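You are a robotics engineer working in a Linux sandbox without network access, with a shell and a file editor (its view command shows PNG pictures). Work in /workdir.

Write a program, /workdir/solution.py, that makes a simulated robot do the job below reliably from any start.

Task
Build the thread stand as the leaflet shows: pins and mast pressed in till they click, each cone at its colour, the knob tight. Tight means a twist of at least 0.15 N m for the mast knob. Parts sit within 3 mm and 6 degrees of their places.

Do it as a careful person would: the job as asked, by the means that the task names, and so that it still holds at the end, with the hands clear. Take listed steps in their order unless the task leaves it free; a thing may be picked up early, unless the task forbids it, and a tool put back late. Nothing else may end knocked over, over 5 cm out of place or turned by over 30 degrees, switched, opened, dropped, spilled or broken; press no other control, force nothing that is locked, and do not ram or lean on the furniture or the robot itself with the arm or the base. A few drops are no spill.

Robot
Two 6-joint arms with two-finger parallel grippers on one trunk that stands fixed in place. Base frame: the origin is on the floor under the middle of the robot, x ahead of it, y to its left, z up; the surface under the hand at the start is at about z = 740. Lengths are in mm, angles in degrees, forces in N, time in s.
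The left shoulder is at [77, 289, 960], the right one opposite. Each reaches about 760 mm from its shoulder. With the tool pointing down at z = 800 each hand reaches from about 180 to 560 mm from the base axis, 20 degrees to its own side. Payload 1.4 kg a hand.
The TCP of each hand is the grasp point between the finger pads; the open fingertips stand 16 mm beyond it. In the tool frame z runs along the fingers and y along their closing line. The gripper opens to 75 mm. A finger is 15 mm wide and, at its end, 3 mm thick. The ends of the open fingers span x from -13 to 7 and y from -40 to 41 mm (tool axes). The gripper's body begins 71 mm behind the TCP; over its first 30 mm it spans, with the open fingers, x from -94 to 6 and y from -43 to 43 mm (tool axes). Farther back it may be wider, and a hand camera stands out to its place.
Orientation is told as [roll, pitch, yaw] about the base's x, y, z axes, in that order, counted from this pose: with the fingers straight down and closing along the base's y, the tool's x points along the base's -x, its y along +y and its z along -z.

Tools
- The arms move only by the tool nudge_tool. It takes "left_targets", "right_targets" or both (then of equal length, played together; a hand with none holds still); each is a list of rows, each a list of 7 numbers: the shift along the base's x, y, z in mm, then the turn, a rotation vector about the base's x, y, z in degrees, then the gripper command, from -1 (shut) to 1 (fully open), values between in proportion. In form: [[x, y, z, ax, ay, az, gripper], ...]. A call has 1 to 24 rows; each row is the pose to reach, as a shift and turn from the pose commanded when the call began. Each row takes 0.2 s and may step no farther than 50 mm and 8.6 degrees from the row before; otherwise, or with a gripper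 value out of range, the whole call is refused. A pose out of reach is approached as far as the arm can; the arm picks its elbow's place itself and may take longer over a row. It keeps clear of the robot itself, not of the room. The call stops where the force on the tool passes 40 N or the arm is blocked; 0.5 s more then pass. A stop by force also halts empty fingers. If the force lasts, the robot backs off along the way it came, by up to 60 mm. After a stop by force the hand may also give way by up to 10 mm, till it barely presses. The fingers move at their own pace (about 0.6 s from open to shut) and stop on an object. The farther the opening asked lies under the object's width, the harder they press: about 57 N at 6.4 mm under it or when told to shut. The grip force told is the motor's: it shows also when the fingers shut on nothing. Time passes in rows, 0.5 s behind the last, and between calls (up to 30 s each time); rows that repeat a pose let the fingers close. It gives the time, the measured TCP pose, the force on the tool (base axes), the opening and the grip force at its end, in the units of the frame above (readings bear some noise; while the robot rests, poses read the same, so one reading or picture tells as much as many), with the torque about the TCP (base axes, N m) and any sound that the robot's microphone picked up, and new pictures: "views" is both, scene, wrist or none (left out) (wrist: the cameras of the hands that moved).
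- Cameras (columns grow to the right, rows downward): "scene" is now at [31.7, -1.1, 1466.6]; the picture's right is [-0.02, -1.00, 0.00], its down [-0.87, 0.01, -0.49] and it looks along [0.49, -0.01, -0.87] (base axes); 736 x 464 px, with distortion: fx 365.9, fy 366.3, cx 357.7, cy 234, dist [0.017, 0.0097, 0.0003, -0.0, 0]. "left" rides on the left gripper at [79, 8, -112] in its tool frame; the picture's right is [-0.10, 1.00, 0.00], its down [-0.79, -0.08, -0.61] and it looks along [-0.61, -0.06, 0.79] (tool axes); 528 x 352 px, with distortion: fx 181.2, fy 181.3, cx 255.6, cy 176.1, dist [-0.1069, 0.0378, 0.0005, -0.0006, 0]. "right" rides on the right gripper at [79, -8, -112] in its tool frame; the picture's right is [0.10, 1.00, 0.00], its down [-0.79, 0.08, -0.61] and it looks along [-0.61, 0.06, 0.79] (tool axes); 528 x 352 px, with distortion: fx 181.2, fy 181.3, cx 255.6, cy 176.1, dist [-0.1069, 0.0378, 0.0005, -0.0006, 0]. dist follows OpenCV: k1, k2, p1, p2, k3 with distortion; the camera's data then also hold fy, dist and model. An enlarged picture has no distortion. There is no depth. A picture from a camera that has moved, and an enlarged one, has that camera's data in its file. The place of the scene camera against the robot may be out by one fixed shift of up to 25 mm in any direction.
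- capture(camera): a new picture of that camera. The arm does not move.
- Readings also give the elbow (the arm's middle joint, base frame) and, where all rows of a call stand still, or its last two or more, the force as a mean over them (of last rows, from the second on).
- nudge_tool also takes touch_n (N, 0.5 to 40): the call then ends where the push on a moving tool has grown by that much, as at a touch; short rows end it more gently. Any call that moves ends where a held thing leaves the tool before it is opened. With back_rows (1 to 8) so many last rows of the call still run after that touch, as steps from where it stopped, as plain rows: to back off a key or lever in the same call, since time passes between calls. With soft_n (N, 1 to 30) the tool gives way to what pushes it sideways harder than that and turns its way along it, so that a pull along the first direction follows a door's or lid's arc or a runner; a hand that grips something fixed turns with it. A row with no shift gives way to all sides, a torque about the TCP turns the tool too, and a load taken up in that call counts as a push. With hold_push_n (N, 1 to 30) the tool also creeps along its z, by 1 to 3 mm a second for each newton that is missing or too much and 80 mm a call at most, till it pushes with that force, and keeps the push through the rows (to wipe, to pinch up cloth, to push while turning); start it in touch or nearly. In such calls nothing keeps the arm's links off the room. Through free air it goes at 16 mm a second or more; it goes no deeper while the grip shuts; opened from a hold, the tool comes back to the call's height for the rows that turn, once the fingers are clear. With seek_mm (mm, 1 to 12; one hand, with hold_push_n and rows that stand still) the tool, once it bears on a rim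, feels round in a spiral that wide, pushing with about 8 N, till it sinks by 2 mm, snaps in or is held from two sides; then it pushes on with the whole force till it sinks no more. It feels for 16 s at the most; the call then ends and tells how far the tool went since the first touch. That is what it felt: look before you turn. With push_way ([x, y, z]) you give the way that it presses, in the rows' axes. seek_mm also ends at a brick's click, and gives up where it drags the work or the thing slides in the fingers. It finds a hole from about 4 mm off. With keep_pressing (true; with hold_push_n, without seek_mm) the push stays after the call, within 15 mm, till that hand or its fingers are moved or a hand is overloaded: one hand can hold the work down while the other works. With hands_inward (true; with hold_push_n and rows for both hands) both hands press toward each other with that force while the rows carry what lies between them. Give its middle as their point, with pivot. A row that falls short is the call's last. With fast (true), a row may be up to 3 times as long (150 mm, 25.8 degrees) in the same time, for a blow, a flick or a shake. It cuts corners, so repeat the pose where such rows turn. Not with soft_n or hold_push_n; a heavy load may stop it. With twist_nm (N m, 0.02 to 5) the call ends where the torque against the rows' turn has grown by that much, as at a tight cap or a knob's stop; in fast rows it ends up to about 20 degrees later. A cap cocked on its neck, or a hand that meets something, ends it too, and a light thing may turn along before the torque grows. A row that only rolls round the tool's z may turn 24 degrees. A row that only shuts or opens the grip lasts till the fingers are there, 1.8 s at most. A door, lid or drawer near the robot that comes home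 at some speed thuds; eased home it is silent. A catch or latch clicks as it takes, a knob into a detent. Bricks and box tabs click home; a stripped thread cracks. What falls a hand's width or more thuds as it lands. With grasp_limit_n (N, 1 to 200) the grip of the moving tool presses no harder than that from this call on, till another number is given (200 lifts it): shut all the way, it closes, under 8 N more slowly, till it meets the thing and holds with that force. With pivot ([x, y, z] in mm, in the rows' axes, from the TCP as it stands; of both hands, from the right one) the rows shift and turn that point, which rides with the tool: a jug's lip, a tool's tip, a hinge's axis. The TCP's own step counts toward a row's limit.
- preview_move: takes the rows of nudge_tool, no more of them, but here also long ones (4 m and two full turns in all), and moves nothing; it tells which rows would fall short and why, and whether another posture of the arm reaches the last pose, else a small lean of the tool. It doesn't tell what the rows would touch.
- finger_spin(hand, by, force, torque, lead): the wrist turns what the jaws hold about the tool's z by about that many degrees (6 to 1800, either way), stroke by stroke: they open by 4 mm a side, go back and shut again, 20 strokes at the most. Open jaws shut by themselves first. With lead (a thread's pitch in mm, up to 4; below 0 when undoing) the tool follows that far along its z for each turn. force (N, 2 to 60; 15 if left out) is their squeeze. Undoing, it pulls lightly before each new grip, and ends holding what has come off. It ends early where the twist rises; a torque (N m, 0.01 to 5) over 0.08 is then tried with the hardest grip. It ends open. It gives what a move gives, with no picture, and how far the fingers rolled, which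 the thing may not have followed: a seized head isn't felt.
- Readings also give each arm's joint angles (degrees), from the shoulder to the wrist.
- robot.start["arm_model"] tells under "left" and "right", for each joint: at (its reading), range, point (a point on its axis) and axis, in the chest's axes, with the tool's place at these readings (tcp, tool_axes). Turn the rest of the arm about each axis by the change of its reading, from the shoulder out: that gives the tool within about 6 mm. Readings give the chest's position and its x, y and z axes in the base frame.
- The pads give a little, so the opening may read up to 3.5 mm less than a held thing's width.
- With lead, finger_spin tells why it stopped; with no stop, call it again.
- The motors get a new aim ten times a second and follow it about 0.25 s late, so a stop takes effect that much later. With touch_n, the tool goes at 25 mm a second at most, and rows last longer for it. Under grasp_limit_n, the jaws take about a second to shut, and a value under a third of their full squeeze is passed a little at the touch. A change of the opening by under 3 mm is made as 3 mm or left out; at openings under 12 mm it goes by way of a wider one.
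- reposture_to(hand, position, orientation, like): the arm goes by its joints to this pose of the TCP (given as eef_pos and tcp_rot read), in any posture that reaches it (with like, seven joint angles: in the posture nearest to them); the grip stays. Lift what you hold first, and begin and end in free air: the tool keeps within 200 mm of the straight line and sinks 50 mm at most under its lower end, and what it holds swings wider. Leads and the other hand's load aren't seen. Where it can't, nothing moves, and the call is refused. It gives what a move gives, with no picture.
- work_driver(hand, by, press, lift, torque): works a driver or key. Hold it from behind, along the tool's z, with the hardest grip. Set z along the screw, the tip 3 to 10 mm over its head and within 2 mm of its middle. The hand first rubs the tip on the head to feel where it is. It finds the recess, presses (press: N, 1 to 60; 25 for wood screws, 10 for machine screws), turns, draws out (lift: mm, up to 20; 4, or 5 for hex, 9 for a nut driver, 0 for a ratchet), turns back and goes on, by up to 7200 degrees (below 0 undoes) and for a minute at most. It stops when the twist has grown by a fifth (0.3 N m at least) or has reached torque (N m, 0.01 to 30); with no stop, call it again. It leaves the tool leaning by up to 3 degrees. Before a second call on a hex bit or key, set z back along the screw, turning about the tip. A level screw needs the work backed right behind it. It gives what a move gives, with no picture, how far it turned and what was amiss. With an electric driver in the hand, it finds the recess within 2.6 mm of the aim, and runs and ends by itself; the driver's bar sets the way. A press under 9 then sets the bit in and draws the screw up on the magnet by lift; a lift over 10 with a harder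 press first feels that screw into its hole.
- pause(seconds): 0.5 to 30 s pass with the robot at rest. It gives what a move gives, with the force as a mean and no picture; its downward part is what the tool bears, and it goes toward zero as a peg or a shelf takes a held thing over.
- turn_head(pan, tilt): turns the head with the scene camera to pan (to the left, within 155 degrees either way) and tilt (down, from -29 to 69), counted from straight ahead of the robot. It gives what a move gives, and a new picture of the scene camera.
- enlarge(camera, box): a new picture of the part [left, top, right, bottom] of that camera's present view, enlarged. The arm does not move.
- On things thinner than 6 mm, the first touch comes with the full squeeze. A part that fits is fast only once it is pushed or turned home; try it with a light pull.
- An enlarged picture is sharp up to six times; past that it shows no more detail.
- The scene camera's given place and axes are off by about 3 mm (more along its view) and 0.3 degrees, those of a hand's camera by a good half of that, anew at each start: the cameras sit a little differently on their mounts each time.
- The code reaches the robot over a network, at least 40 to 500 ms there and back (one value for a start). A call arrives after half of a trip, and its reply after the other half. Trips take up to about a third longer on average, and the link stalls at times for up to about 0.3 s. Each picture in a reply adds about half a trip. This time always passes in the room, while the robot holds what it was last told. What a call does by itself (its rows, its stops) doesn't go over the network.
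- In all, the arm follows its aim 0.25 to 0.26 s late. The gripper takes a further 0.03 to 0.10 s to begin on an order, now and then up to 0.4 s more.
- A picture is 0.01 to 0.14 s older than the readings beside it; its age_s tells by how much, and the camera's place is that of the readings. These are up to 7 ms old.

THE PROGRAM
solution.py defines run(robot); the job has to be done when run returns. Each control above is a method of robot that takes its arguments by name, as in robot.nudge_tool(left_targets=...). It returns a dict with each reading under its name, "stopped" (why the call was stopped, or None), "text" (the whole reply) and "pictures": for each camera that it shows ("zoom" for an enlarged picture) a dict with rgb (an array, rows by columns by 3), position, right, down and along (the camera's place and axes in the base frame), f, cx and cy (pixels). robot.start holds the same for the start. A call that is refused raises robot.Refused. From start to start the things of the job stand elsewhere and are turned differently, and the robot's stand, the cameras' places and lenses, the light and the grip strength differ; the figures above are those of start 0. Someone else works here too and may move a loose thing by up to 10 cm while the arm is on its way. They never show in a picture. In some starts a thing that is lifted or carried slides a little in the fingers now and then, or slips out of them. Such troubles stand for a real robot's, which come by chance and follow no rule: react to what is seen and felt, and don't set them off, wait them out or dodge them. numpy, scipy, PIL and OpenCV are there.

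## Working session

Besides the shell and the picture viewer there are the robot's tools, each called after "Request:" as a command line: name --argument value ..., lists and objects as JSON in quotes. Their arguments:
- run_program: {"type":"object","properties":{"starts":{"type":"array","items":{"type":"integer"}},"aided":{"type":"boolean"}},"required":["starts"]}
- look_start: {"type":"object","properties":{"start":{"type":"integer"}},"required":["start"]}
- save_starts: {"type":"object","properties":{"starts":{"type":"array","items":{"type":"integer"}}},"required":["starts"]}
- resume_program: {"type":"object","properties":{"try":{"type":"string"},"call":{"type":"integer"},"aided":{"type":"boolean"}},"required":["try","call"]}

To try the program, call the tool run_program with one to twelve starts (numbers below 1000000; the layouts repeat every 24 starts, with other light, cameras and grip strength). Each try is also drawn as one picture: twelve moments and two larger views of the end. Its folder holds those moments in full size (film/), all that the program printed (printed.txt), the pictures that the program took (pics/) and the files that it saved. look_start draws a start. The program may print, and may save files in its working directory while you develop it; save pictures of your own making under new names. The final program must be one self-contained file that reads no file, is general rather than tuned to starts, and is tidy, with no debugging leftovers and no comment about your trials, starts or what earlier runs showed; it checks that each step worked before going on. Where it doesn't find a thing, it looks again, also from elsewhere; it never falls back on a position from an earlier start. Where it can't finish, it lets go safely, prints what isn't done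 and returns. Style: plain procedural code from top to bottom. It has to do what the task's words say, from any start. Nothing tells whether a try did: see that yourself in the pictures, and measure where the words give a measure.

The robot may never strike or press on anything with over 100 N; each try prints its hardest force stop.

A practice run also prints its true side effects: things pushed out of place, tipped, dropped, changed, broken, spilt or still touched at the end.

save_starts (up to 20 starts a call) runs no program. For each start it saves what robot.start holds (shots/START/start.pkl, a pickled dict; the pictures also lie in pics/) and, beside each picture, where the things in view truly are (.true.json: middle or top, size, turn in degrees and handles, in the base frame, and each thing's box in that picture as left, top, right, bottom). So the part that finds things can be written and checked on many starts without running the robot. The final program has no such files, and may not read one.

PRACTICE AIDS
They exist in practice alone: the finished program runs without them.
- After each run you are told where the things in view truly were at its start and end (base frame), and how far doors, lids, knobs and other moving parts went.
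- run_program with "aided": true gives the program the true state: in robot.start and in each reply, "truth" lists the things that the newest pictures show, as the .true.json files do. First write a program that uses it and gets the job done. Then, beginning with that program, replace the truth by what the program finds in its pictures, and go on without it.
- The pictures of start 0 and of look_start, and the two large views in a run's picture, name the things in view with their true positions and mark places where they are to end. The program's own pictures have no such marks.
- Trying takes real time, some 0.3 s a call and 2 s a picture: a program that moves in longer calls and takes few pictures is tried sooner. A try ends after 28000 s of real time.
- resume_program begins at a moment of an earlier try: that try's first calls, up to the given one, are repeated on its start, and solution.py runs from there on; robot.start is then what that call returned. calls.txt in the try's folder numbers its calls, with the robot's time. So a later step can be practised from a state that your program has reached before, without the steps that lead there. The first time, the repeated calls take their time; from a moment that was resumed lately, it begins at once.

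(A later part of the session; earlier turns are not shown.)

```bash
cd /workdir/dev; cat src/50_base.py src/70_plan.py
```

```text
# ---------------------------------------------------------------- the base, and the hands' true places

COLOURS = {'yellow': (.85, .68, .12), 'green': (.2, .58, .28), 'red': (.75, .13, .13), 'blue': (.13, .3, .72)}
CREAM = np.array([.88, .84, .68])


def base_edges(colours=None):
    """The edges of the base and of the mat under it, from the top of the mast's hole."""
    edges = [box_edges(-55, 36, -158, 158, 0, 7, -GREY), box_edges(-5.3, 5.3, -7.3, 7.3, 0, 4, GREY),
             box_edges(-244.3, 104, -374, 374, MAT - DECK, 14, (.7, .3, 0))]
    for k, y in enumerate(PIN_HOLES):
        step = unit(CREAM - COLOURS[colours[k]]) * .6 if colours else (0, 0, 0)
        edges += [box_edges(-50.1, -33.1, y - 17, y + 17, .45, 5, step), ring_edge(np.array([0, y, 0]), 4.3, 8, GREY)]
    return np.vstack(edges)


def on_base(x=0., y=0., z=0.):
    return compose(S['base'], (np.array([x, y, z]), EYE3))


def plan_view(view, height, x_range, y_range, scale):
    """The view laid flat on a level: rows run along x, columns along y."""
    x, y = np.meshgrid(np.arange(*x_range, scale), np.arange(*y_range, scale), indexing='ij')
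    pixels = project(view, np.stack([x, y, 0 * x + height], -1)).astype(np.float32)
    return cv2.remap(view['image'], pixels[..., 0], pixels[..., 1], cv2.INTER_LINEAR)


def spot_base(view):
    """The rough pose of the base: a long pale board on a dark ground."""
    flat = plan_view(view, DECK, (150, 850), (-550, 550), 3.) @ GREY.astype(np.float32)
    x, y = np.meshgrid(np.arange(-40, 41) * 3., np.arange(-70, 71) * 3., indexing='ij')
    best = (-1, None)
    for yaw in np.arange(-24, 25, 3):
        u, v, _ = np.moveaxis(np.stack([x, y, 0 * x], -1) @ about_z(yaw), -1, 0)
        pattern = ((u > -58) & (u < 36) & (np.abs(v) < 158)).astype(np.float32)
        for hole in PIN_HOLES:
            pattern[(u > -50) & (u < -33) & (np.abs(v - hole) < 17)] = .5
        mask = ((u > -100) & (u < 80) & (np.abs(v) < 195)).astype(np.float32)
        match = np.nan_to_num(cv2.matchTemplate(flat, pattern, cv2.TM_CCOEFF_NORMED, mask=mask), posinf=0)
        _, score, _, (column, row) = cv2.minMaxLoc(match)
        if score > best[0]:
            best = (score, (np.array([150 + 3. * (row + 40), -550 + 3. * (column + 70), DECK]), about_z(yaw)))
    return best[1] if best[0] > .55 else None


def fit_base(views, spread, reaches, colours=None):
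    """Fits the base's place and turn, and the head camera's height and lean."""
    model, base, error = base_edges(colours), S['base'], S['head_error']
    shown = [model[in_view(view, placed(model, base)[:, :3])] for view in views]

    def outcome(x):
        return (base[0] + [x[0], x[1], 0], about_z(x[2]) @ base[1]), error + [0, 0, x[3], x[4], x[5], 0]

    def scenes(x):
        pose, head = outcome(x)
        return [(view, placed(edges, pose), displaced(camera_pose(view), head)) for view, edges in zip(views, shown)]

    x, _, share, _ = fit_edges(scenes, np.diag(np.square(spread)), reaches)
    S['base'], S['head_error'] = outcome(x)
    for view in views:
        view['pose'] = displaced(camera_pose(view), S['head_error'])
    return share


def colour_at(view, point):
    u, v = np.round(project(view, point)).astype(int)
    return view['image'][max(v - 2, 0):v + 3, max(u - 2, 0):u + 3].reshape(-1, 3).mean(0)


def read_labels(view):
    """The colour of the label before each pin hole."""
    seen = [unit(colour_at(view, on_base(-41.5, y)[0])) for y in PIN_HOLES]
    return max(itertools.permutations(COLOURS),
               key=lambda order: sum(colour @ unit(np.array(COLOURS[name])) for colour, name in zip(seen, order)))


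def find_base():
    for pan, tilt in ((-3, 57), (-3, 48), (15, 57), (-20, 57)):
        S['head'] = S['robot'].turn_head(pan=pan, tilt=tilt)['pictures']['scene']
        S['head_error'] = np.zeros(6)
        view = enlarged('scene')
        S['base'] = spot_base(view)
        if S['base'] is None:
            continue
        fit_base([view], (10, 10, 3, 15, .1, .1), (7, 5, 4, 3, 2, 2))
        near = close_up('scene', [on_base(x, y)[0] for x in (-60, 40) for y in (-160, 160)], 15)
        S['labels'] = read_labels(near)
        if fit_base([near, view], (5, 5, 1, 8, .25, .25), (6, 4, 3, 2, 1.5), S['labels']) > .6:
            S['marks'] = placed(base_edges(S['labels']), S['base'])
            S['fixed'] += [dict(kind='mat', pose=on_base(-70, 0, TABLE - DECK))]
            S['fixed'] += [dict(kind=kind, pose=on_base(-9.5, 0, MAT - DECK)) for kind in ('cleats', 'base')]
            return
    raise Trouble('the base is not to be seen')


def find_mount(hand, views):
    """Finds where a hand's camera truly sits, by the open fingers in one more picture added to the views."""
    arm = S[hand]
    picture = send(hand, [arm['command']], views='wrist')['pictures'][hand]
    arm['told_mount'] = compose(inverse(reading(hand)), camera_pose(picture))
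    gap = np.array([0, opening(hand) / 2, 0])
    edges = np.vstack([line_edge((start + gap) * side, (end + gap) * side, (0, out * side[1], 0), 1.5, GREY)
                       for start, end, out in FINGER_OUTLINE for side in ((1, 1, 1), (1, -1, 1))])
    views.append(close_up(hand, placed(edges, tool(hand))[:, :3], 8))
    shift, _, share, _ = fit_edges(lambda x: [(view, edges, shifted(arm['told_mount'], x)) for view in views],
                                   2.25 * EYE3, (12, 9, 6, 4, 2.5, 1.5))
    note('say', 'mount', hand, arm['told_mount'][0], shift, share)  #DEV
    arm['mount'] = shifted(arm['told_mount'], shift * (share > .5))


def rough_turn(view, edges, limit):
    """The turn of a hand camera, by up to limit, that lays the edges best on its picture."""
    soft = cv2.GaussianBlur(view['image'], (0, 0), 2)
    across, down = cv2.Sobel(soft, -1, 1, 0) / 8, cv2.Sobel(soft, -1, 0, 1) / 8
    corner = np.array(soft.shape[1::-1]) - 1
    swings = np.linspace(-limit, limit, 7 + 2 * int(.6 * limit))
    best = (-np.inf, None)
    for angles in itertools.product(swings, swings, np.linspace(-.4, .4, 5) * limit):
        step = np.r_[0, 0, 0, view['pose'][1] @ angles]
        pixels, normals = edge_normals(view, edges, displaced(view['pose'], step))
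        inside = ((pixels > 0) & (pixels < corner)).all(1)
        u, v = np.round(pixels[inside]).astype(int).T
        slopes = across[v, u] * normals[inside, :1] + down[v, u] * normals[inside, 1:]
        score = np.tanh((slopes * edges[inside, 9:]).sum(1) / .03).sum()
        if score > best[0]:
            best = (score, step)
    return best[1]


def marks_in(view):
    """The edges of the mat, the base and the steel parts that are fast in it, as far as a view shows them."""
    marks = [S['marks'][visible(view, S['marks'])]]
    for thing in S['parts']:
        if thing['kind'] in STEEL and thing['done']:
            edges = placed(outline(thing, view['pose'][0], 4.), thing['pose'])
            marks.append(edges[visible(view, edges, [thing])])
    return np.vstack(marks)


def fit_camera(view, pose, prior):
    """Fits the pose of a hand camera to the marks; returns its step, the information on it and the share that fits."""
    spread, start, reaches, needed = np.sqrt(np.trace(prior[3:, 3:])), np.zeros(6), (4, 2.5, 1.5), 25
    view['pose'] = pose
    if spread > 1:
        rough = S['marks'][in_view(view, S['marks'][:, :3])][::2] if spread > 3 else marks_in(view)
        start = rough_turn(view, rough, min(3 * spread, 15))
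        reaches, needed = (10, 8, 6, 4, 3, 2, 1.5), 120 if spread > 3 else 40
    view['pose'] = displaced(pose, start)
    edges = marks_in(view)
    step, told, share, count = fit_edges(lambda x: [(view, edges, displaced(pose, x))], prior, reaches, start)
    note('locate', view, edges, spread, step, share, count)  #DEV
    return step, told, share * (count >= needed)


def locate(hand, loaded=False):
    """Corrects a hand's errors by the marks in its camera's picture; returns the view.

    Where the marks are not near where they should be, or under a load, it allows for the arm's slack.
    """
    arm = S[hand]
    view = enlarged(hand)
    if arm['checked_at'] is not None:
        gone = difference(view['read'], arm['checked_at'])
        keep = np.r_[np.ones(15), np.full(6, .9 * np.exp(-length(gone[:3]) / 120 - length(gone[3:]) / 25))]
        arm['errors'] = arm['errors'] * keep
        arm['doubt'] = arm['doubt'] * np.outer(keep, keep) + np.diag((1 - keep ** 2) * ERROR_SPREAD ** 2)
    arm['checked_at'] = view['read']
    pose = compose(true_of(hand, view['read']), arm['mount'])
    _, slope = jacobian(lambda e: difference(compose(true_of(hand, view['read'], e), arm['mount']), pose),
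                        arm['errors'], .01)
    errors, best = arm['errors'], .5
    for doubt in (arm['doubt'], arm['doubt'] + np.diag(SLACK ** 2))[loaded:]:
        prior = slope @ doubt @ slope.T
        step, told, share = fit_camera(view, pose, prior)
        if share > best + .05:
            best, gain = share, doubt @ slope.T @ np.linalg.inv(prior)
            arm['errors'] = errors + gain @ step
            arm['doubt'] = doubt - gain @ (prior - np.linalg.inv(np.linalg.inv(prior) + told)) @ gain.T
        if share > .85:
            break
    view.update(pose=compose(true_of(hand, view['read']), arm['mount']), located=best > .5)
    note('located', view)  #DEV
    return view


def head_view(points, margin):
    """A close-up of the head camera, lined up with the marks of the base in it."""
    view = close_up('scene', points, margin)
    edges = S['marks'][visible(view, S['marks'])]
    shift, _, share, count = fit_edges(lambda x: [(view, edges, shifted(view['pose'], x))], np.diag([.5, .5, .01]), (4, 2.5, 1.5))
    note('say', 'head', shift, share, count)  #DEV
    view['pose'] = shifted(view['pose'], shift * (share > .6))
    return view


# ---------------------------------------------------------------- planning

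# Points of the pads (x and z in the tool's axes), from their middle to the corners of their tip.
PADS = ((-2.5, 2), (-2.5, 7), (-2.5, 11), (1.5, 12.7), (-6, 12.7))

# Where a thing may be taken: how far along its y, how high, from which side, and what that costs.
HOLDS = {
    'pin': ((0, 60, 0, 0), (0, 48, 0, .5), (0, 70, 0, .5)),
    'disc': ((0, 2.4, 0, 0), (0, 3.6, 0, 1), (0, 4.8, 0, 3)),
    'holder': ((0, 14, 0, 0), (0, 21, 0, 1)),
    'cone': ((0, 50, 0, 0), (0, 38, 0, 1), (0, 64, 0, .5), (0, 22, 0, 3)),
    'mast': tuple((0, z, yaw, cost) for z, cost in ((110, 0), (80, .5), (138, .5)) for yaw in (0, 90)),
    'bar': tuple((y, 4, 90, abs(y) / 40) for y in (-120, -90, -60, -30, 0)),
    'knob': ((0, 11.5, 0, 0),),
}
PAD_COSTS = {'disc': (0, 0, 0, 1.5, 1.5), 'holder': (0, 0, .7, 3, 3), 'bar': (0, 0, 1, 4, 4), 'knob': (0, 0, .5, 2, 2)}
LOW_THINGS = ('mat', 'cleats', 'base', 'pedestal', 'disc')
SPARE = 7.
CORNERWISE = 24.
HOP = 6.
PIN_TOP = DECK - SOCKET + 82


@functools.cache
def grasps(kind):
    """All ways to hold a thing: the tool's poses in the thing's axes, the widths and the costs.

    The hand's camera should see the knob from the side.  A holder that lies may also be taken by its ends.
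    """
    poses, widths, costs = [], [], []
    form, low, high, a, b = next(piece for piece in SHAPES[kind] if piece[2] > HOLDS[kind][0][1])
    tilts = np.arange(-60, 61, 5.) if kind in ('disc', 'bar') else np.arange(-150, 160, 7.5)
    skews = (0, -CORNERWISE, CORNERWISE) if kind == 'bar' else (0,)
    for (y, z, yaw, cost), tilt, skew in itertools.product(HOLDS[kind], tilts, skews):
        for (x, depth), extra in zip(PADS, PAD_COSTS.get(kind, (0, .7, 2, 5, 5))):
            axes = turn([0, skew, 0]) @ leaning(yaw, tilt)
            poses.append(([0, y, z] - axes @ [x, 0, depth], axes))
            widths.append(2 * (np.interp(z - 8, (low, high), (a, b)) if form == 'round' else a if yaw else b))
            costs.append(cost + extra + 8 * bool(skew) + 6 * (kind == 'knob' and tilt < 0))
    for side, (x, depth) in itertools.product((-90, 90), PADS[:3]) if kind == 'holder' else ():
        axes = turn([side, 0, 0])
        poses.append((height_of(kind) / 2 * UP - axes @ [x, 0, depth], axes))
        widths.append(height_of(kind))
        costs.append(2 + depth / 10)
    return stacked(poses), np.array(widths), np.array(costs)


def twins(kind, pose):
    """The poses that look like a pose."""
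    turns = np.array([about_z(yaw) for yaw in range(0, 360, 15 if is_round(kind) else 180)])
    return compose(pose, (np.zeros((len(turns), 3)), turns))


def way_out(thing, pose):
    """How far a thing has to be lifted from a pose till it is free."""
    holes = np.array([on_base(0, y)[0] for y in PIN_HOLES])
    if thing['kind'] in STEEL and pose[1][2, 2] > .9:
        top = DECK if ground(pose[0]) == DECK else MAT + height_of('rack' if thing['kind'] == 'pin' else 'block')
        return top - pose[0][2]
    if np.linalg.norm((holes - pose[0])[:, :2], axis=1).min() < 8:
        return PIN_TOP - pose[0][2]
    return max(0., on_base(0, 0, height_of('mast') - SOCKET)[0][2] - pose[0][2]) if pose[0][2] > PIN_TOP else 0.


def grasp_costs(hand, thing, pose, last=False, choices=None):
    """What each grasp costs with the thing at a pose, and the tool's pose for it.

    At their last place, discs and holders may slide down the last bit of their pin by themselves,
    while pins and the mast need the hand's camera to look down at their foot, past the cones.
    """
    poses, widths = choices or grasps(thing['kind'])[:2]
    drop = last * {'disc': 8., 'holder': 4.}.get(thing['kind'], 0.)
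    places, axes = twins(thing['kind'], pose)
    tools = compose((places[:, None], axes[:, None]), poses)
    costs = np.full(tools[0].shape[:2], np.inf)
    margin = reach_margin(hand, tools)
    able = (margin > 0) & (tools[1][..., 2, 2] < -.2) & (np.abs(tools[1][..., 2, 1]) < .55)
    able &= compose(tools, ((-2, 0, 15), EYE3))[0][..., 2] + drop > ground(pose[0], 20) - 12 * (ground(pose[0]) < DECK)
    chosen = tools[0][able], tools[1][able]
    if able.any():
        margin = np.minimum(margin[able], reach_margin(hand, raised(chosen, way_out(thing, pose) + 15)))
        points, radii = arm_points(hand, chosen, np.broadcast_to(widths + 2 * SPARE, able.shape)[able])
        points[..., 2] += drop
        others = standing_things([thing])
        wary = radii + np.minimum(np.linalg.norm(points[0] - points[0, 0], axis=1) / 15, 6) * (radii > 0)
        floor = np.minimum((points[..., 2] - wary).min(1) - TABLE, 10)
        floor = np.minimum(floor, gaps(points, wary, [t for t in others if t['kind'] in LOW_THINGS], 10.))
        able[able] = keep = (floor > -.3) & (margin > 0)
        points, floor, margin = points[keep], floor[keep], margin[keep]
    if able.any():
        tall, chosen = [t for t in others if t['kind'] not in LOW_THINGS], (tools[0][able], tools[1][able])
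        gap = gaps(points, radii, tall, 25.)
        own = gaps(points, radii, [dict(thing, pose=raised(pose, drop))], 4.)
        angles, steep = joints_for(hand, chosen)[0], np.degrees(np.arccos(-chosen[1][:, 2, 2]))
        cost = 5 * np.exp(-margin / 10) + 3 * np.exp(-floor / 1.5) + 12 * np.exp(-gap / 4) + 2 * np.exp(-gap / 12)
        cost += ((angles[:, 4] - 90) / 50) ** 2 + (angles[:, 5] / 100) ** 2 + ((steep - 25) / 35) ** 2
        cost += (np.maximum(angles[:, 0], 0) / 62) ** 4
        if last and thing['kind'] in STEEL:
            eyes, looks = compose(chosen, S[hand]['mount'])
            sights = np.linspace(pose[0] + 25 * UP, eyes + 25 * UP, 30, axis=1)
            cost += 6 * np.exp(-np.maximum(gaps(sights, np.zeros(30), tall, 25.), 0) / 6) * (thing['kind'] == 'mast')
            cost += (np.maximum(looks[:, 2, 2], 0) / .13) ** 2
        costs[able] = np.where((gap > 0) & (own > 2), cost, np.inf)
    best, each = costs.argmin(0), np.arange(len(widths))
    return costs[best, each], (tools[0][best, each], tools[1][best, each])


def free_places(thing, lying):
    """Places where a thing can be put down, to be taken anew or by the other hand."""
    kind, others = thing['kind'], standing_things([thing])
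    if kind in STEEL and not lying:
        holes = [on_base(0, y, 4 - SOCKET) for y in PIN_HOLES * (kind == 'pin')]
        return [hole for hole in holes if not any(length(hole[0] - t['pose'][0]) < 15 for t in others)]
    spots = np.array([on_base(x, y, MAT - DECK)[0] for x in range(-220, 1, 12) for y in range(-216, 217, 12)])
    far = np.max([np.linalg.norm((spots - shoulder(hand))[:, :2], axis=1) for hand in HANDS], 0)
    places = []
    for yaw in range(0, 360, 30) if lying else (0,):
        axes = S['base'][1] @ about_z(yaw) @ turn(RESTS[kind][lying])
        hulls = hull_of(dict(kind=kind, pose=resting_pose(kind, axes, np.zeros(3)))) + spots[:, None]
        room = gaps(hulls, np.zeros(hulls.shape[1]), [t for t in others if t['kind'] != 'mat'], 45.)
        worth = np.where((room > 12) & on_mat(hulls, 25 if lying else 8).all(1), room - far / 10, -np.inf)
        for _ in range(2 if lying else 4):
            if np.isfinite(worth.max()):
                best = spots[worth.argmax()]
                places.append(resting_pose(kind, axes, best))
                worth[np.linalg.norm(spots - best, axis=1) < 90] = -np.inf
    return places


def plan(thing, goal, limit=np.inf):
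    """The first move of the cheapest way to bring a thing to its goal, if that costs less than the limit.

    Grasps like those that have failed with the thing cost more, so that the next try differs.
    """
    kind = thing['kind']
    (spots, turns), widths, extras = grasps(kind)
    extras = np.array([extras, extras], float)
    for side, k in thing['failures']:
        apart = np.linalg.norm(spots - spots[k], axis=1) / 20 + np.linalg.norm(turns - turns[k], axis=(1, 2)) / .4
        extras[side] += 4 * np.exp(-apart)
    places = [thing['pose'], goal]
    tables = [[grasp_costs(hand, thing, thing['pose']) for hand in HANDS],
              [grasp_costs(hand, thing, goal, True) for hand in HANDS]]
    best = None
    for stage in range(2 + (kind not in ('disc', 'bar'))):
        least = sum(min(costs.min() for costs, _ in table) for table in tables[:2])
        if least + (HOP, 2 * HOP + 3, 2 * HOP + 6)[stage] >= limit:
            break
        for place in free_places(thing, stage == 2) if stage else ():
            places.append(place)
            tables.append([grasp_costs(hand, thing, place) for hand in HANDS])
        costs = np.array([[costs for costs, _ in table] for table in tables]) + extras / 2
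        moves = costs[:, None] + costs + HOP
        rest = np.where(np.arange(len(places)) == 1, 0, np.inf)
        for _ in range(3):
            rest = np.minimum(rest, (moves.min((2, 3)) + rest).min(1))
        totals = moves[0] + rest[:, None, None]
        to, side, k = np.unravel_index(totals.argmin(), totals.shape)
        if totals.min() < limit:
            limit = totals.min()
            take, give = ((tables[at][side][1][0][k], tables[at][side][1][1][k]) for at in (0, to))
            best = dict(cost=limit, thing=thing, hand=HANDS[side], choice=(side, k), width=widths[k], take=take,
                        give=give, origin=thing['pose'], place=places[to], last=to == 1)
    return best
```

```bash
cd /workdir/dev; cat src/80_handling.py
```

```text
# ---------------------------------------------------------------- taking and putting

SQUEEZE = {'pin': 200, 'mast': 200, 'bar': 30, 'disc': 8, 'holder': 15, 'cone': 15, 'knob': 20}
AIM = {'pin': .9, 'disc': .9, 'mast': .7, 'bar': .8, 'knob': .6}
STIFFNESS = np.array([300., 430., 260., 20., 20., 20.])  # of the joints, in N m a radian

# Where a part is offered to its hole or pin, try after try: so far away from the shoulder, and to the left.
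OFFERS = ((0, 0), (0, 0), (1.5, 0), (-1.5, 0), (0, 1.3), (0, -1.3), (2.8, 0), (-2.8, 0))


def within_reach(hand, pose, pull=0.):
    """The pose drawn toward the shoulder by pull; to be in reach it is drawn further or tilted outward."""
    inward = unit((shoulder(hand) - pose[0]) * [1, 1, 0])
    pulls, tilts = (grid.ravel() for grid in np.meshgrid(np.arange(0, 200, 2.), np.arange(21)))
    turns = np.array([turn(2 * k * np.cross(UP, inward)) for k in range(21)])
    poses = pose[0] + (pull + pulls[:, None]) * inward, turns[tilts] @ pose[1]
    best = np.argmin(pulls + 4 * tilts - 100 * np.minimum(reach_margin(hand, poses), 0))
    return poses[0][best], poses[1][best]


def is_near(a, b, shift, angle):
    step = difference(a, b)
    return length(step[:3]) < shift and length(step[3:]) < angle


def route(hand, corners):
    """Poses from corner to corner, along straight lines of the joints."""
    path = corners[:1]
    for start, end in zip(corners, corners[1:]):
        a, b, step = joints_for(hand, start)[0], joints_for(hand, end)[0], difference(end, start)
        count = 1 + int(max(length(step[:3]) / 32, length(step[3:]) / 6, np.abs(b - a).max() / 9))
        path += [true_of(hand, forward(hand, a + (b - a) * (k + 1) / count)) for k in range(count)]
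    return path


def travel(hand, goal):
    """Goes to a pose in free air by the lowest way that keeps the arm and its load clear of things."""
    start, best = tool(hand), (-np.inf, None)
    ways = ((885, 0), (930, 0), (930, 60), (970, 0), (970, 70), (1020, 0), (1020, 90), (1070, 40), (1070, 140), (1120, 80))
    for level, pull in ((0, 0),) * is_near(start, goal, 20, 12) + ways:
        vias = [within_reach(hand, raised(end, level - end[0][2]), pull) for end in (start, goal) if level > end[0][2]]
        path = route(hand, [start, *vias, goal])
        poses = stacked(path)
        points, radii = bulk(hand, poses)
        gap = np.minimum(gaps(points, radii, standing_things(), 30.), (points[..., 2] - radii).min(1) - TABLE)
        needed = [gap[k] - 2 + .2 * np.linalg.norm(poses[0] - poses[0][k], axis=1) for k in (0, -1)]
        slack = (gap - np.minimum(np.minimum(*needed), 25)).min()
        if slack > best[0] + 1:
            best = (slack, path[1:])
        if slack >= 0:
            break
    note('travel', hand, level, pull, best[0], len(best[1]))  #DEV
    stopped = move(hand, *best[1], rest=2)
    if stopped:
        raise Trouble(f'the {hand} hand was stopped on its way: {stopped}')
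    anchor(hand)


def park(hand):
    """Takes a hand to its side, out of the head camera's sight and of the other hand's way."""
    pose = np.array([215., -515. * side_of(hand), 1005.]), leaning(-50 * side_of(hand), 0)
    if length(tool(hand)[0] - pose[0]) > 40:
        travel(hand, pose)


def calibrate(hand):
    """Looks at the base in three postures, to learn the errors of an arm's readings."""
    fingers = []
    for x, y, z, yaw, tilt in ((-170, -50, 200, 0, 15), (-130, 10, 140, -25, 30), (-120, -110, 130, 25, 35)):
        place = on_base(x, y * side_of(hand), z)[0]
        travel(hand, within_reach(hand, (place, leaning(heading(place - shoulder(hand)) + yaw * side_of(hand), tilt))))
        find_mount(hand, fingers)
        view = locate(hand)
        if hand not in S['grey'] and view['located']:
            balance(view)
    if hand not in S['grey']:
        raise Trouble(f'the {hand} camera does not find the base')
    park(hand)


def lower(hand, goal, point=(0, 0, 0), touch=9.):
    """Takes a point of the tool gently down as for a pose; returns how much is left, and whether it touched."""
    goal = shifted(tool(hand), miss_of(hand, goal, point))
    for _ in range(4):
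        before = tool(hand)[0][2]
        stopped = move(hand, goal, shift=5., touch_n=touch)
        left = -miss_of(hand, goal, point)[2]
        if not stopped or left < 1.5 or before - tool(hand)[0][2] < 1.5 or S[hand]['lost']:
            break
    return left, bool(stopped)


def lift(hand, height, pace=16.):
    """Takes the tool straight up, as far as its reach allows; returns why it stopped."""
    return move(hand, *[within_reach(hand, raised(tool(hand), share * height)) for share in (.3, .6, 1)], shift=pace, rest=0)


def holds_something(hand):
    thing = S[hand]['holds']
    return thing is not None and not S[hand]['lost'] and thing['width'] - 6 < opening(hand) < thing['width'] + 5


def check_hold(hand):
    if not holds_something(hand):
        raise Trouble(f'the {S[hand]["holds"]["kind"]} is not between the fingers')


def depth_play(view, point, spread):
    """The play of a camera that is unsure only of how far away a point is."""
    ray = unit(point - view['pose'][0])
    return .01 * EYE3 + spread ** 2 * np.outer(ray, ray)


def ways_to_slip(thing, place, axes):
    """How a thing may have moved in the fingers of a tool: groups of poses, each with shifts to try, the likelier first.

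    From the hand a slide of a pin or the mast looks like a swivel; but these swivel far only when they are bumped.
    """
    pose, pads, still = thing['pose'], place + 7 * axes[:, 2], np.zeros((1, 3))

    def swivelled(count, pace):
        return [compose((pads, turn(k * pace * axes[:, 1])), shifted(pose, -pads)) for k in range(-count, count + 1)]

    if thing['kind'] not in STEEL:
        slides = np.array([(x, 0, z) for x in range(-14, 15, 2) for z in range(-14, 15, 2)]) @ axes.T
        return [(swivelled(8, min(7.5, 160 / size_of(thing['kind']))), slides)]
    pace = 80 / length(pose[0] - pads)
    groups = [[shifted(pose, slide * pose[1][:, 2]) for slide in np.arange(-33, 20, 1.5)], swivelled(32, pace)]
    return [(starts, still) for starts in (swivelled(2, pace), *groups[::-1 if thing['bumped'] else 1])]


def measure_held(hand, loaded=False):
    """Finds how a thing lies in the fingers, where it may have slid and swivelled; returns whether it was seen.

    The hand's camera cannot well tell how far away it is, so the head's camera looks too.
    """
    thing = S[hand]['holds']
    located = locate(hand, loaded)['located']
    frame = tool(hand)
    thing['pose'] = pose = held_pose(hand)
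    hull = np.vstack([hull_of(thing), point_of(thing, -25 * (thing['kind'] in STEEL))])
    hull = hull[np.linalg.norm(hull - pose[0], axis=1) < 95]
    views = [close_up(hand, hull, 16)]
    plays = [depth_play(views[0], pose[0], 2.)]
    if located and not loaded:
        views.append(head_view(hull, 30))
        plays.append(.4 * EYE3)
    note('before', 'held', thing, views)  #DEV
    fits = []
    for starts, slides in ways_to_slip(thing, *frame):
        share = refit(thing, views, plays, starts, slides, (2, 1, 2, .7, 3, .7), frame)
        fits.append((share, thing['pose']))
        thing['pose'] = pose
        if share > .75:
            break
    share, thing['pose'] = max(fits, key=lambda fit: fit[0])
    note('after', 'held', thing, views, share, hand)  #DEV
    note('say', 'groups', [round(fit[0], 2) for fit in fits]) if len(fits) > 1 else None  #DEV
    thing['in_hand'] = compose(inverse(frame), thing['pose'])
    return share >= FAIR


def gauge(hand):
    """The true pose of a held thing that may bear on something, which bends the arm more than its readings tell."""
    arm, thing = S[hand], S[hand]['holds']
    unloaded = arm['errors'], arm['doubt'], thing['in_hand']
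    if thing['kind'] in STEEL:
        locate(hand, True)
    else:
        measure_held(hand, True)
    pose = held_pose(hand)
    note('look', hand, thing)  #DEV
    arm['errors'], arm['doubt'], thing['in_hand'] = unloaded
    return pose


def fingertips(pose, width=0.):
    """The height of the fingers' lowest point at a pose."""
    return (np.vstack(finger_points(width)) @ pose[1][2]).min() + pose[0][2]


def height_over(thing, pose):
    """How far the tool has to rise from a grasp till its fingers are well above the thing."""
    return max(hull_of(thing)[:, 2].max() - fingertips(pose) + 10, 28.)


def sight(hand, thing):
    """Makes a thing's pose exact in a close-up of a hand's camera; one that lies may lean on something."""
    depth = 3. if locate(hand)['located'] else 1.
    view = close_up(hand, hull_of(thing), 18)
    middle, across = middle_of(thing), unit(np.cross(UP, thing['pose'][1][:, 2]))
    lying = abs(thing['pose'][1][2, 2]) < .9
    turns = [turn(pitch * across + yaw * UP) for pitch in (-20, -10, 0, 10, 20) for yaw in (-8, 0, 8)] if lying else [EYE3]
    starts = [compose((middle, turned), shifted(thing['pose'], -middle)) for turned in turns]
    slides = np.array(list(itertools.product(np.arange(-9, 9.1, 1.5), repeat=2))) @ view['pose'][1][:, :2].T
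    lean = 4. if lying else 1.5
    note('before', 'take', thing, [view])  #DEV
    share = refit(thing, [view], [depth_play(view, middle, depth)], starts, slides, (2.5, 2.5, 1.5, lean, lean, 3))
    note('after', 'take', thing, [view], share, hand)  #DEV
    if share < FAIR:
        thing['missed_at'] = middle
        raise Trouble(f'the {thing["kind"]} is not where it was')


def take(step):
    """Takes a thing as planned and lifts it free."""
    hand, thing = step['hand'], step['thing']
    kind, planned = thing['kind'], compose(inverse(step['take']), thing['pose'])
    rise = height_over(thing, step['take'])
    S[hand].update(grip=grip_for(step['width'] + 2 * SPARE), lost=False)
    travel(hand, within_reach(hand, raised(step['take'], rise)))
    sight(hand, thing)
    grasp = compose(thing['pose'], inverse(planned))
    settle(hand, within_reach(hand, raised(grasp, rise - 5)), 2.)
    left, touched = lower(hand, grasp)
    if left > 5:
        raise Trouble(f'the fingers met something above the {kind}')
    settle(hand, raised(grasp, left + 1.5) if touched else grasp, 1.2)
    set_opening(hand, 0, grasp_limit_n=SQUEEZE[kind])
    slip = difference(compose(inverse(tool(hand)), thing['pose']), planned) * [1, 0, 1, 0, 1, 0]
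    thing.update(in_hand=displaced(planned, slip), width=step['width'], home=False, handled=True, bumped=False)
    step['origin'], S[hand]['holds'] = thing['pose'], thing
    note('state', hand, 'shut', grasp)  #DEV
    check_hold(hand)
    stopped = move(hand, raised(tool(hand), way_out(thing, thing['pose']) + 4), shift=8., rest=0)
    if stopped or lift(hand, 22):
        raise Trouble(f'the {kind} did not come up with the fingers')


def release(hand):
    """Opens the fingers and takes them up."""
    thing = S[hand]['holds']
    set_opening(hand, min(opening(hand), thing['width'] + 5) + 2 * SPARE - 1, grasp_limit_n=200)
    S[hand]['holds'] = None
    lift(hand, height_over(thing, tool(hand)) + (0 if thing['kind'] in STEEL else way_out(thing, thing['pose']) / 2))


def press(hand, seat):
    """Pushes a held pin or mast down from its seat's pose, harder and harder, till it clicks.

    The soft joints give way to the push, so each is commanded further by as much as it will give.
    """
    angles = joints_for(hand, seat)[0]
    give = np.degrees(np.degrees(-joint_slopes(hand, angles, S[hand]['holds']['in_hand'][0])[2]) / 1000 / STIFFNESS)
    for force in range(2, 60, 6):
        stopped = 'snap' in S['heard'] or drive(hand, [angles + force * give], rest=2)['stopped']
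        note('press', hand, force, seat, give)  #DEV
        if stopped or tool(hand)[0][2] < seat[0][2] - 11:
            break
    drive(hand, [angles + 3 * give], rest=2)
    note('press', hand, 'eased', seat, give)  #DEV
    return 'snap' in S['heard']


def dip(hand, mouth):
    """Lines the held thing up over its hole or pin and dips it in; returns whether it went in.

    The shoulder dips it in alone, as the other joints would stick and jerk.
    """
    thing = S[hand]['holds']
    kind, foot = thing['kind'], thing['in_hand'][0]
    way = joint_slopes(hand, read_angles(hand), foot)[:, 1]
    along = way / way[2]
    settle(hand, shifted(mouth, 3.5 * along), AIM.get(kind, 1.3), foot, along)
    command, depth = joints(hand, S[hand]['command'])[0], 4.5 - miss_of(hand, mouth, foot)[2]
    ahead = command[1] - read_angles(hand)[1]
    steps = np.linspace(.4, 1, 3) * (JOINT_PLAY[1] - ahead - depth / way[2])
    drive(hand, [command + [0, step, 0, 0, 0, 0] for step in steps])
    note('say', 'dipped', miss_of(hand, mouth, foot), S['reading'][hand + '_force'])  #DEV
    if kind != 'knob':
        move(hand, shifted(tool(hand), miss_of(hand, raised(mouth, -8), foot)), shift=2.)
    check_hold(hand)
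    place, axes = gauge(hand)
    miss = compose(mouth, thing['in_hand'])[0] - place
    note('say', 'dip', miss, 'read', miss_of(hand, mouth, foot), 'tilt', np.degrees(np.arccos(min(axes[2, 2], 1))), S['reading'][hand + '_force'])  #DEV
    if kind == 'knob':
        return miss[2] > 1.5 and length(miss[:2]) < 2.2 and axes[2, 2] > .985
    level = axes[2, 2] > (.9 if kind == 'disc' and length(miss[:2]) < 4 else .985)
    if kind in STEEL and level and miss[2] < -1.5 and S['reading'][hand + '_force'][2] > 8:
        # Its foot already stands beside the hole, so it lies farther along the camera's line of sight.
        ray = foot - S[hand]['mount'][0]
        thing['in_hand'] = shifted(thing['in_hand'], ray * miss[2] / (tool(hand)[1] @ ray)[2])
        note('say', 'foot is lower', miss[2])  #DEV
    return (miss[2] > 4 and level) or 'snap' in S['heard']


def set_down(hand, goal, entry, last):
    """Lowers the held thing, over its pin or into its hole if it has one; returns whether it got there."""
    thing = S[hand]['holds']
    kind, foot, seat = thing['kind'], thing['in_hand'][0], compose(goal, thing['in_hand'])[0][2]
    S['heard'] = ''
    if not entry or kind == 'cone':
        settle(hand, raised(goal, entry + 5), 1.5, foot)
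    elif not dip(hand, raised(goal, entry)):
        return False
    if kind in STEEL and entry:
        if entry > SOCKET + 1:
            lower(hand, raised(goal, 2), foot, 6.)
        return not last or press(hand, goal)
    if kind == 'knob' and last:
        return True
    if kind == 'bar' and last:
        lower(hand, raised(goal, -1), foot, 6.)
        above = gauge(hand)[0][2] - seat
        note('say', 'bar above its seat', above)  #DEV
        return above < 2.3
    threaded = entry and kind in ('disc', 'holder')
    left, _ = lower(hand, raised(goal, max(0., seat + 1.5 - fingertips(goal, opening(hand))) if threaded else 0.), foot)
    note('state', hand, 'lowered', goal)  #DEV
    return left < (entry - 15 if threaded else 8)


def aim(step):
    """The tool's pose that has the held thing at its place, however it lies in the fingers by now."""
    hand, thing, (place, axes) = step['hand'], step['thing'], step['place']
    now = step['give'][1] @ thing['in_hand'][1]
    if is_round(thing['kind']):
        axes = swing(now[:, 2], axes[:, 2]) @ now
    else:
        axes = max(twins(thing['kind'], (place, axes))[1], key=lambda twin: (twin * now).sum())
    pose = compose((place, axes), inverse(thing['in_hand']))
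    if not is_near(pose, step['give'], 8, 10):
        hold = stacked([inverse(thing['in_hand'])]), np.array([thing['width']])
        costs, tools = grasp_costs(hand, thing, step['place'], step['last'], hold)
        note('say', 'replan', difference(pose, step['give']), costs)  #DEV
        if not np.isfinite(costs[0]):
            raise Trouble(f'the {thing["kind"]} lies badly in the fingers')
        pose = step['give'] = tools[0][0], tools[1][0]
    return pose


def hover(step, height):
    """Brings the held thing over its place and measures it there; returns whether it was seen."""
    hand = step['hand']
    for _ in range(3):
        goal = aim(step)
        travel(hand, within_reach(hand, raised(goal, height)))
        check_hold(hand)
        seen = measure_held(hand)
        if is_near(aim(step), goal, 12, 12):
            return seen
    raise Trouble(f'the {step["thing"]["kind"]} does not stay put in the fingers')


def put(step):
    """Brings the held thing to its place and lets it go."""
    hand, thing = step['hand'], step['thing']
    entry, unseen = way_out(thing, step['place']), 0
    for ahead, aside in OFFERS if entry else OFFERS[:2]:
        unseen += not hover(step, entry + 20)
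        if unseen > 1:
            break
        goal = shifted(aim(step), about_z(heading(step['place'][0] - shoulder(hand))) @ [ahead, aside, 0])
        note('say', 'offer', ahead, aside)  #DEV
        if move(hand, raised(goal, entry + 7), shift=8., rest=2):
            raise Trouble(f'the {thing["kind"]} met something or slipped')
        locate(hand)
        if set_down(hand, goal, entry, step['last']):
            check_hold(hand)
            thing.update(pose=step['place'], home='snap' in S['heard'] or (step['last'] and thing['kind'] != 'knob'))
            release(hand)
            return
        check_hold(hand)
        thing['bumped'] = True
        lift(hand, goal[0][2] + entry + 20 - tool(hand)[0][2], 8.)
    raise Trouble(f'the {thing["kind"]} does not go into its place')


def let_go(hand):
    """Opens the fingers where they are and takes them up."""
    width = opening(hand) if S[hand]['holds'] is None else S[hand]['holds']['width']
    S[hand]['holds'] = None
    set_opening(hand, max(width, opening(hand)) + 2 * SPARE, grasp_limit_n=200)
    lift(hand, 60)


def lay_down(hand):
    """Lowers the held thing to a free spot of the mat, just as it lies in the fingers."""
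    thing = S[hand]['holds']
    spots = [place for place, _ in free_places(dict(thing, kind='disc'), False)]
    spot = min(spots, key=lambda place: length(place - shoulder(hand)), default=tool(hand)[0])
    axes = leaning(heading(spot - shoulder(hand)), 20)
    hull = hull_of(dict(thing, pose=held_pose(hand, (np.zeros(3), axes))))
    low = min(hull[:, 2].min(), fingertips((np.zeros(3), axes)))
    goal = np.r_[(spot - hull.mean(0))[:2], ground(spot) + 1 - low], axes
    travel(hand, within_reach(hand, raised(goal, 40)))
    lower(hand, within_reach(hand, goal))
    thing['pose'] = held_pose(hand)


def recover(step):
    """After something went wrong, puts down what the hand still holds and leaves the hand in free air."""
    hand, thing = step['hand'], step['thing']
    thing.update(failures=thing['failures'] + [step['choice']], last_seen=tool(hand)[0])
    places = [step['origin']]
    if holds_something(hand) and thing['kind'] != 'bar':
        places += [place for lying in range(1 + (thing['kind'] != 'disc')) for place in free_places(thing, lying)]
    tries = 0
    for place in places:
        way = dict(step, give=step['take'], place=place, last=False)
        with contextlib.suppress(Trouble, S['robot'].Refused):
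            if holds_something(hand) and tries < 3:
                aim(way)
                tries += 1
                note('say', 'putting back', place[0] - S['base'][0])  #DEV
                put(way)
                return
    with contextlib.suppress(Trouble, S['robot'].Refused):
        if holds_something(hand):
            note('say', 'laying down')  #DEV
            lay_down(hand)
    let_go(hand)
```

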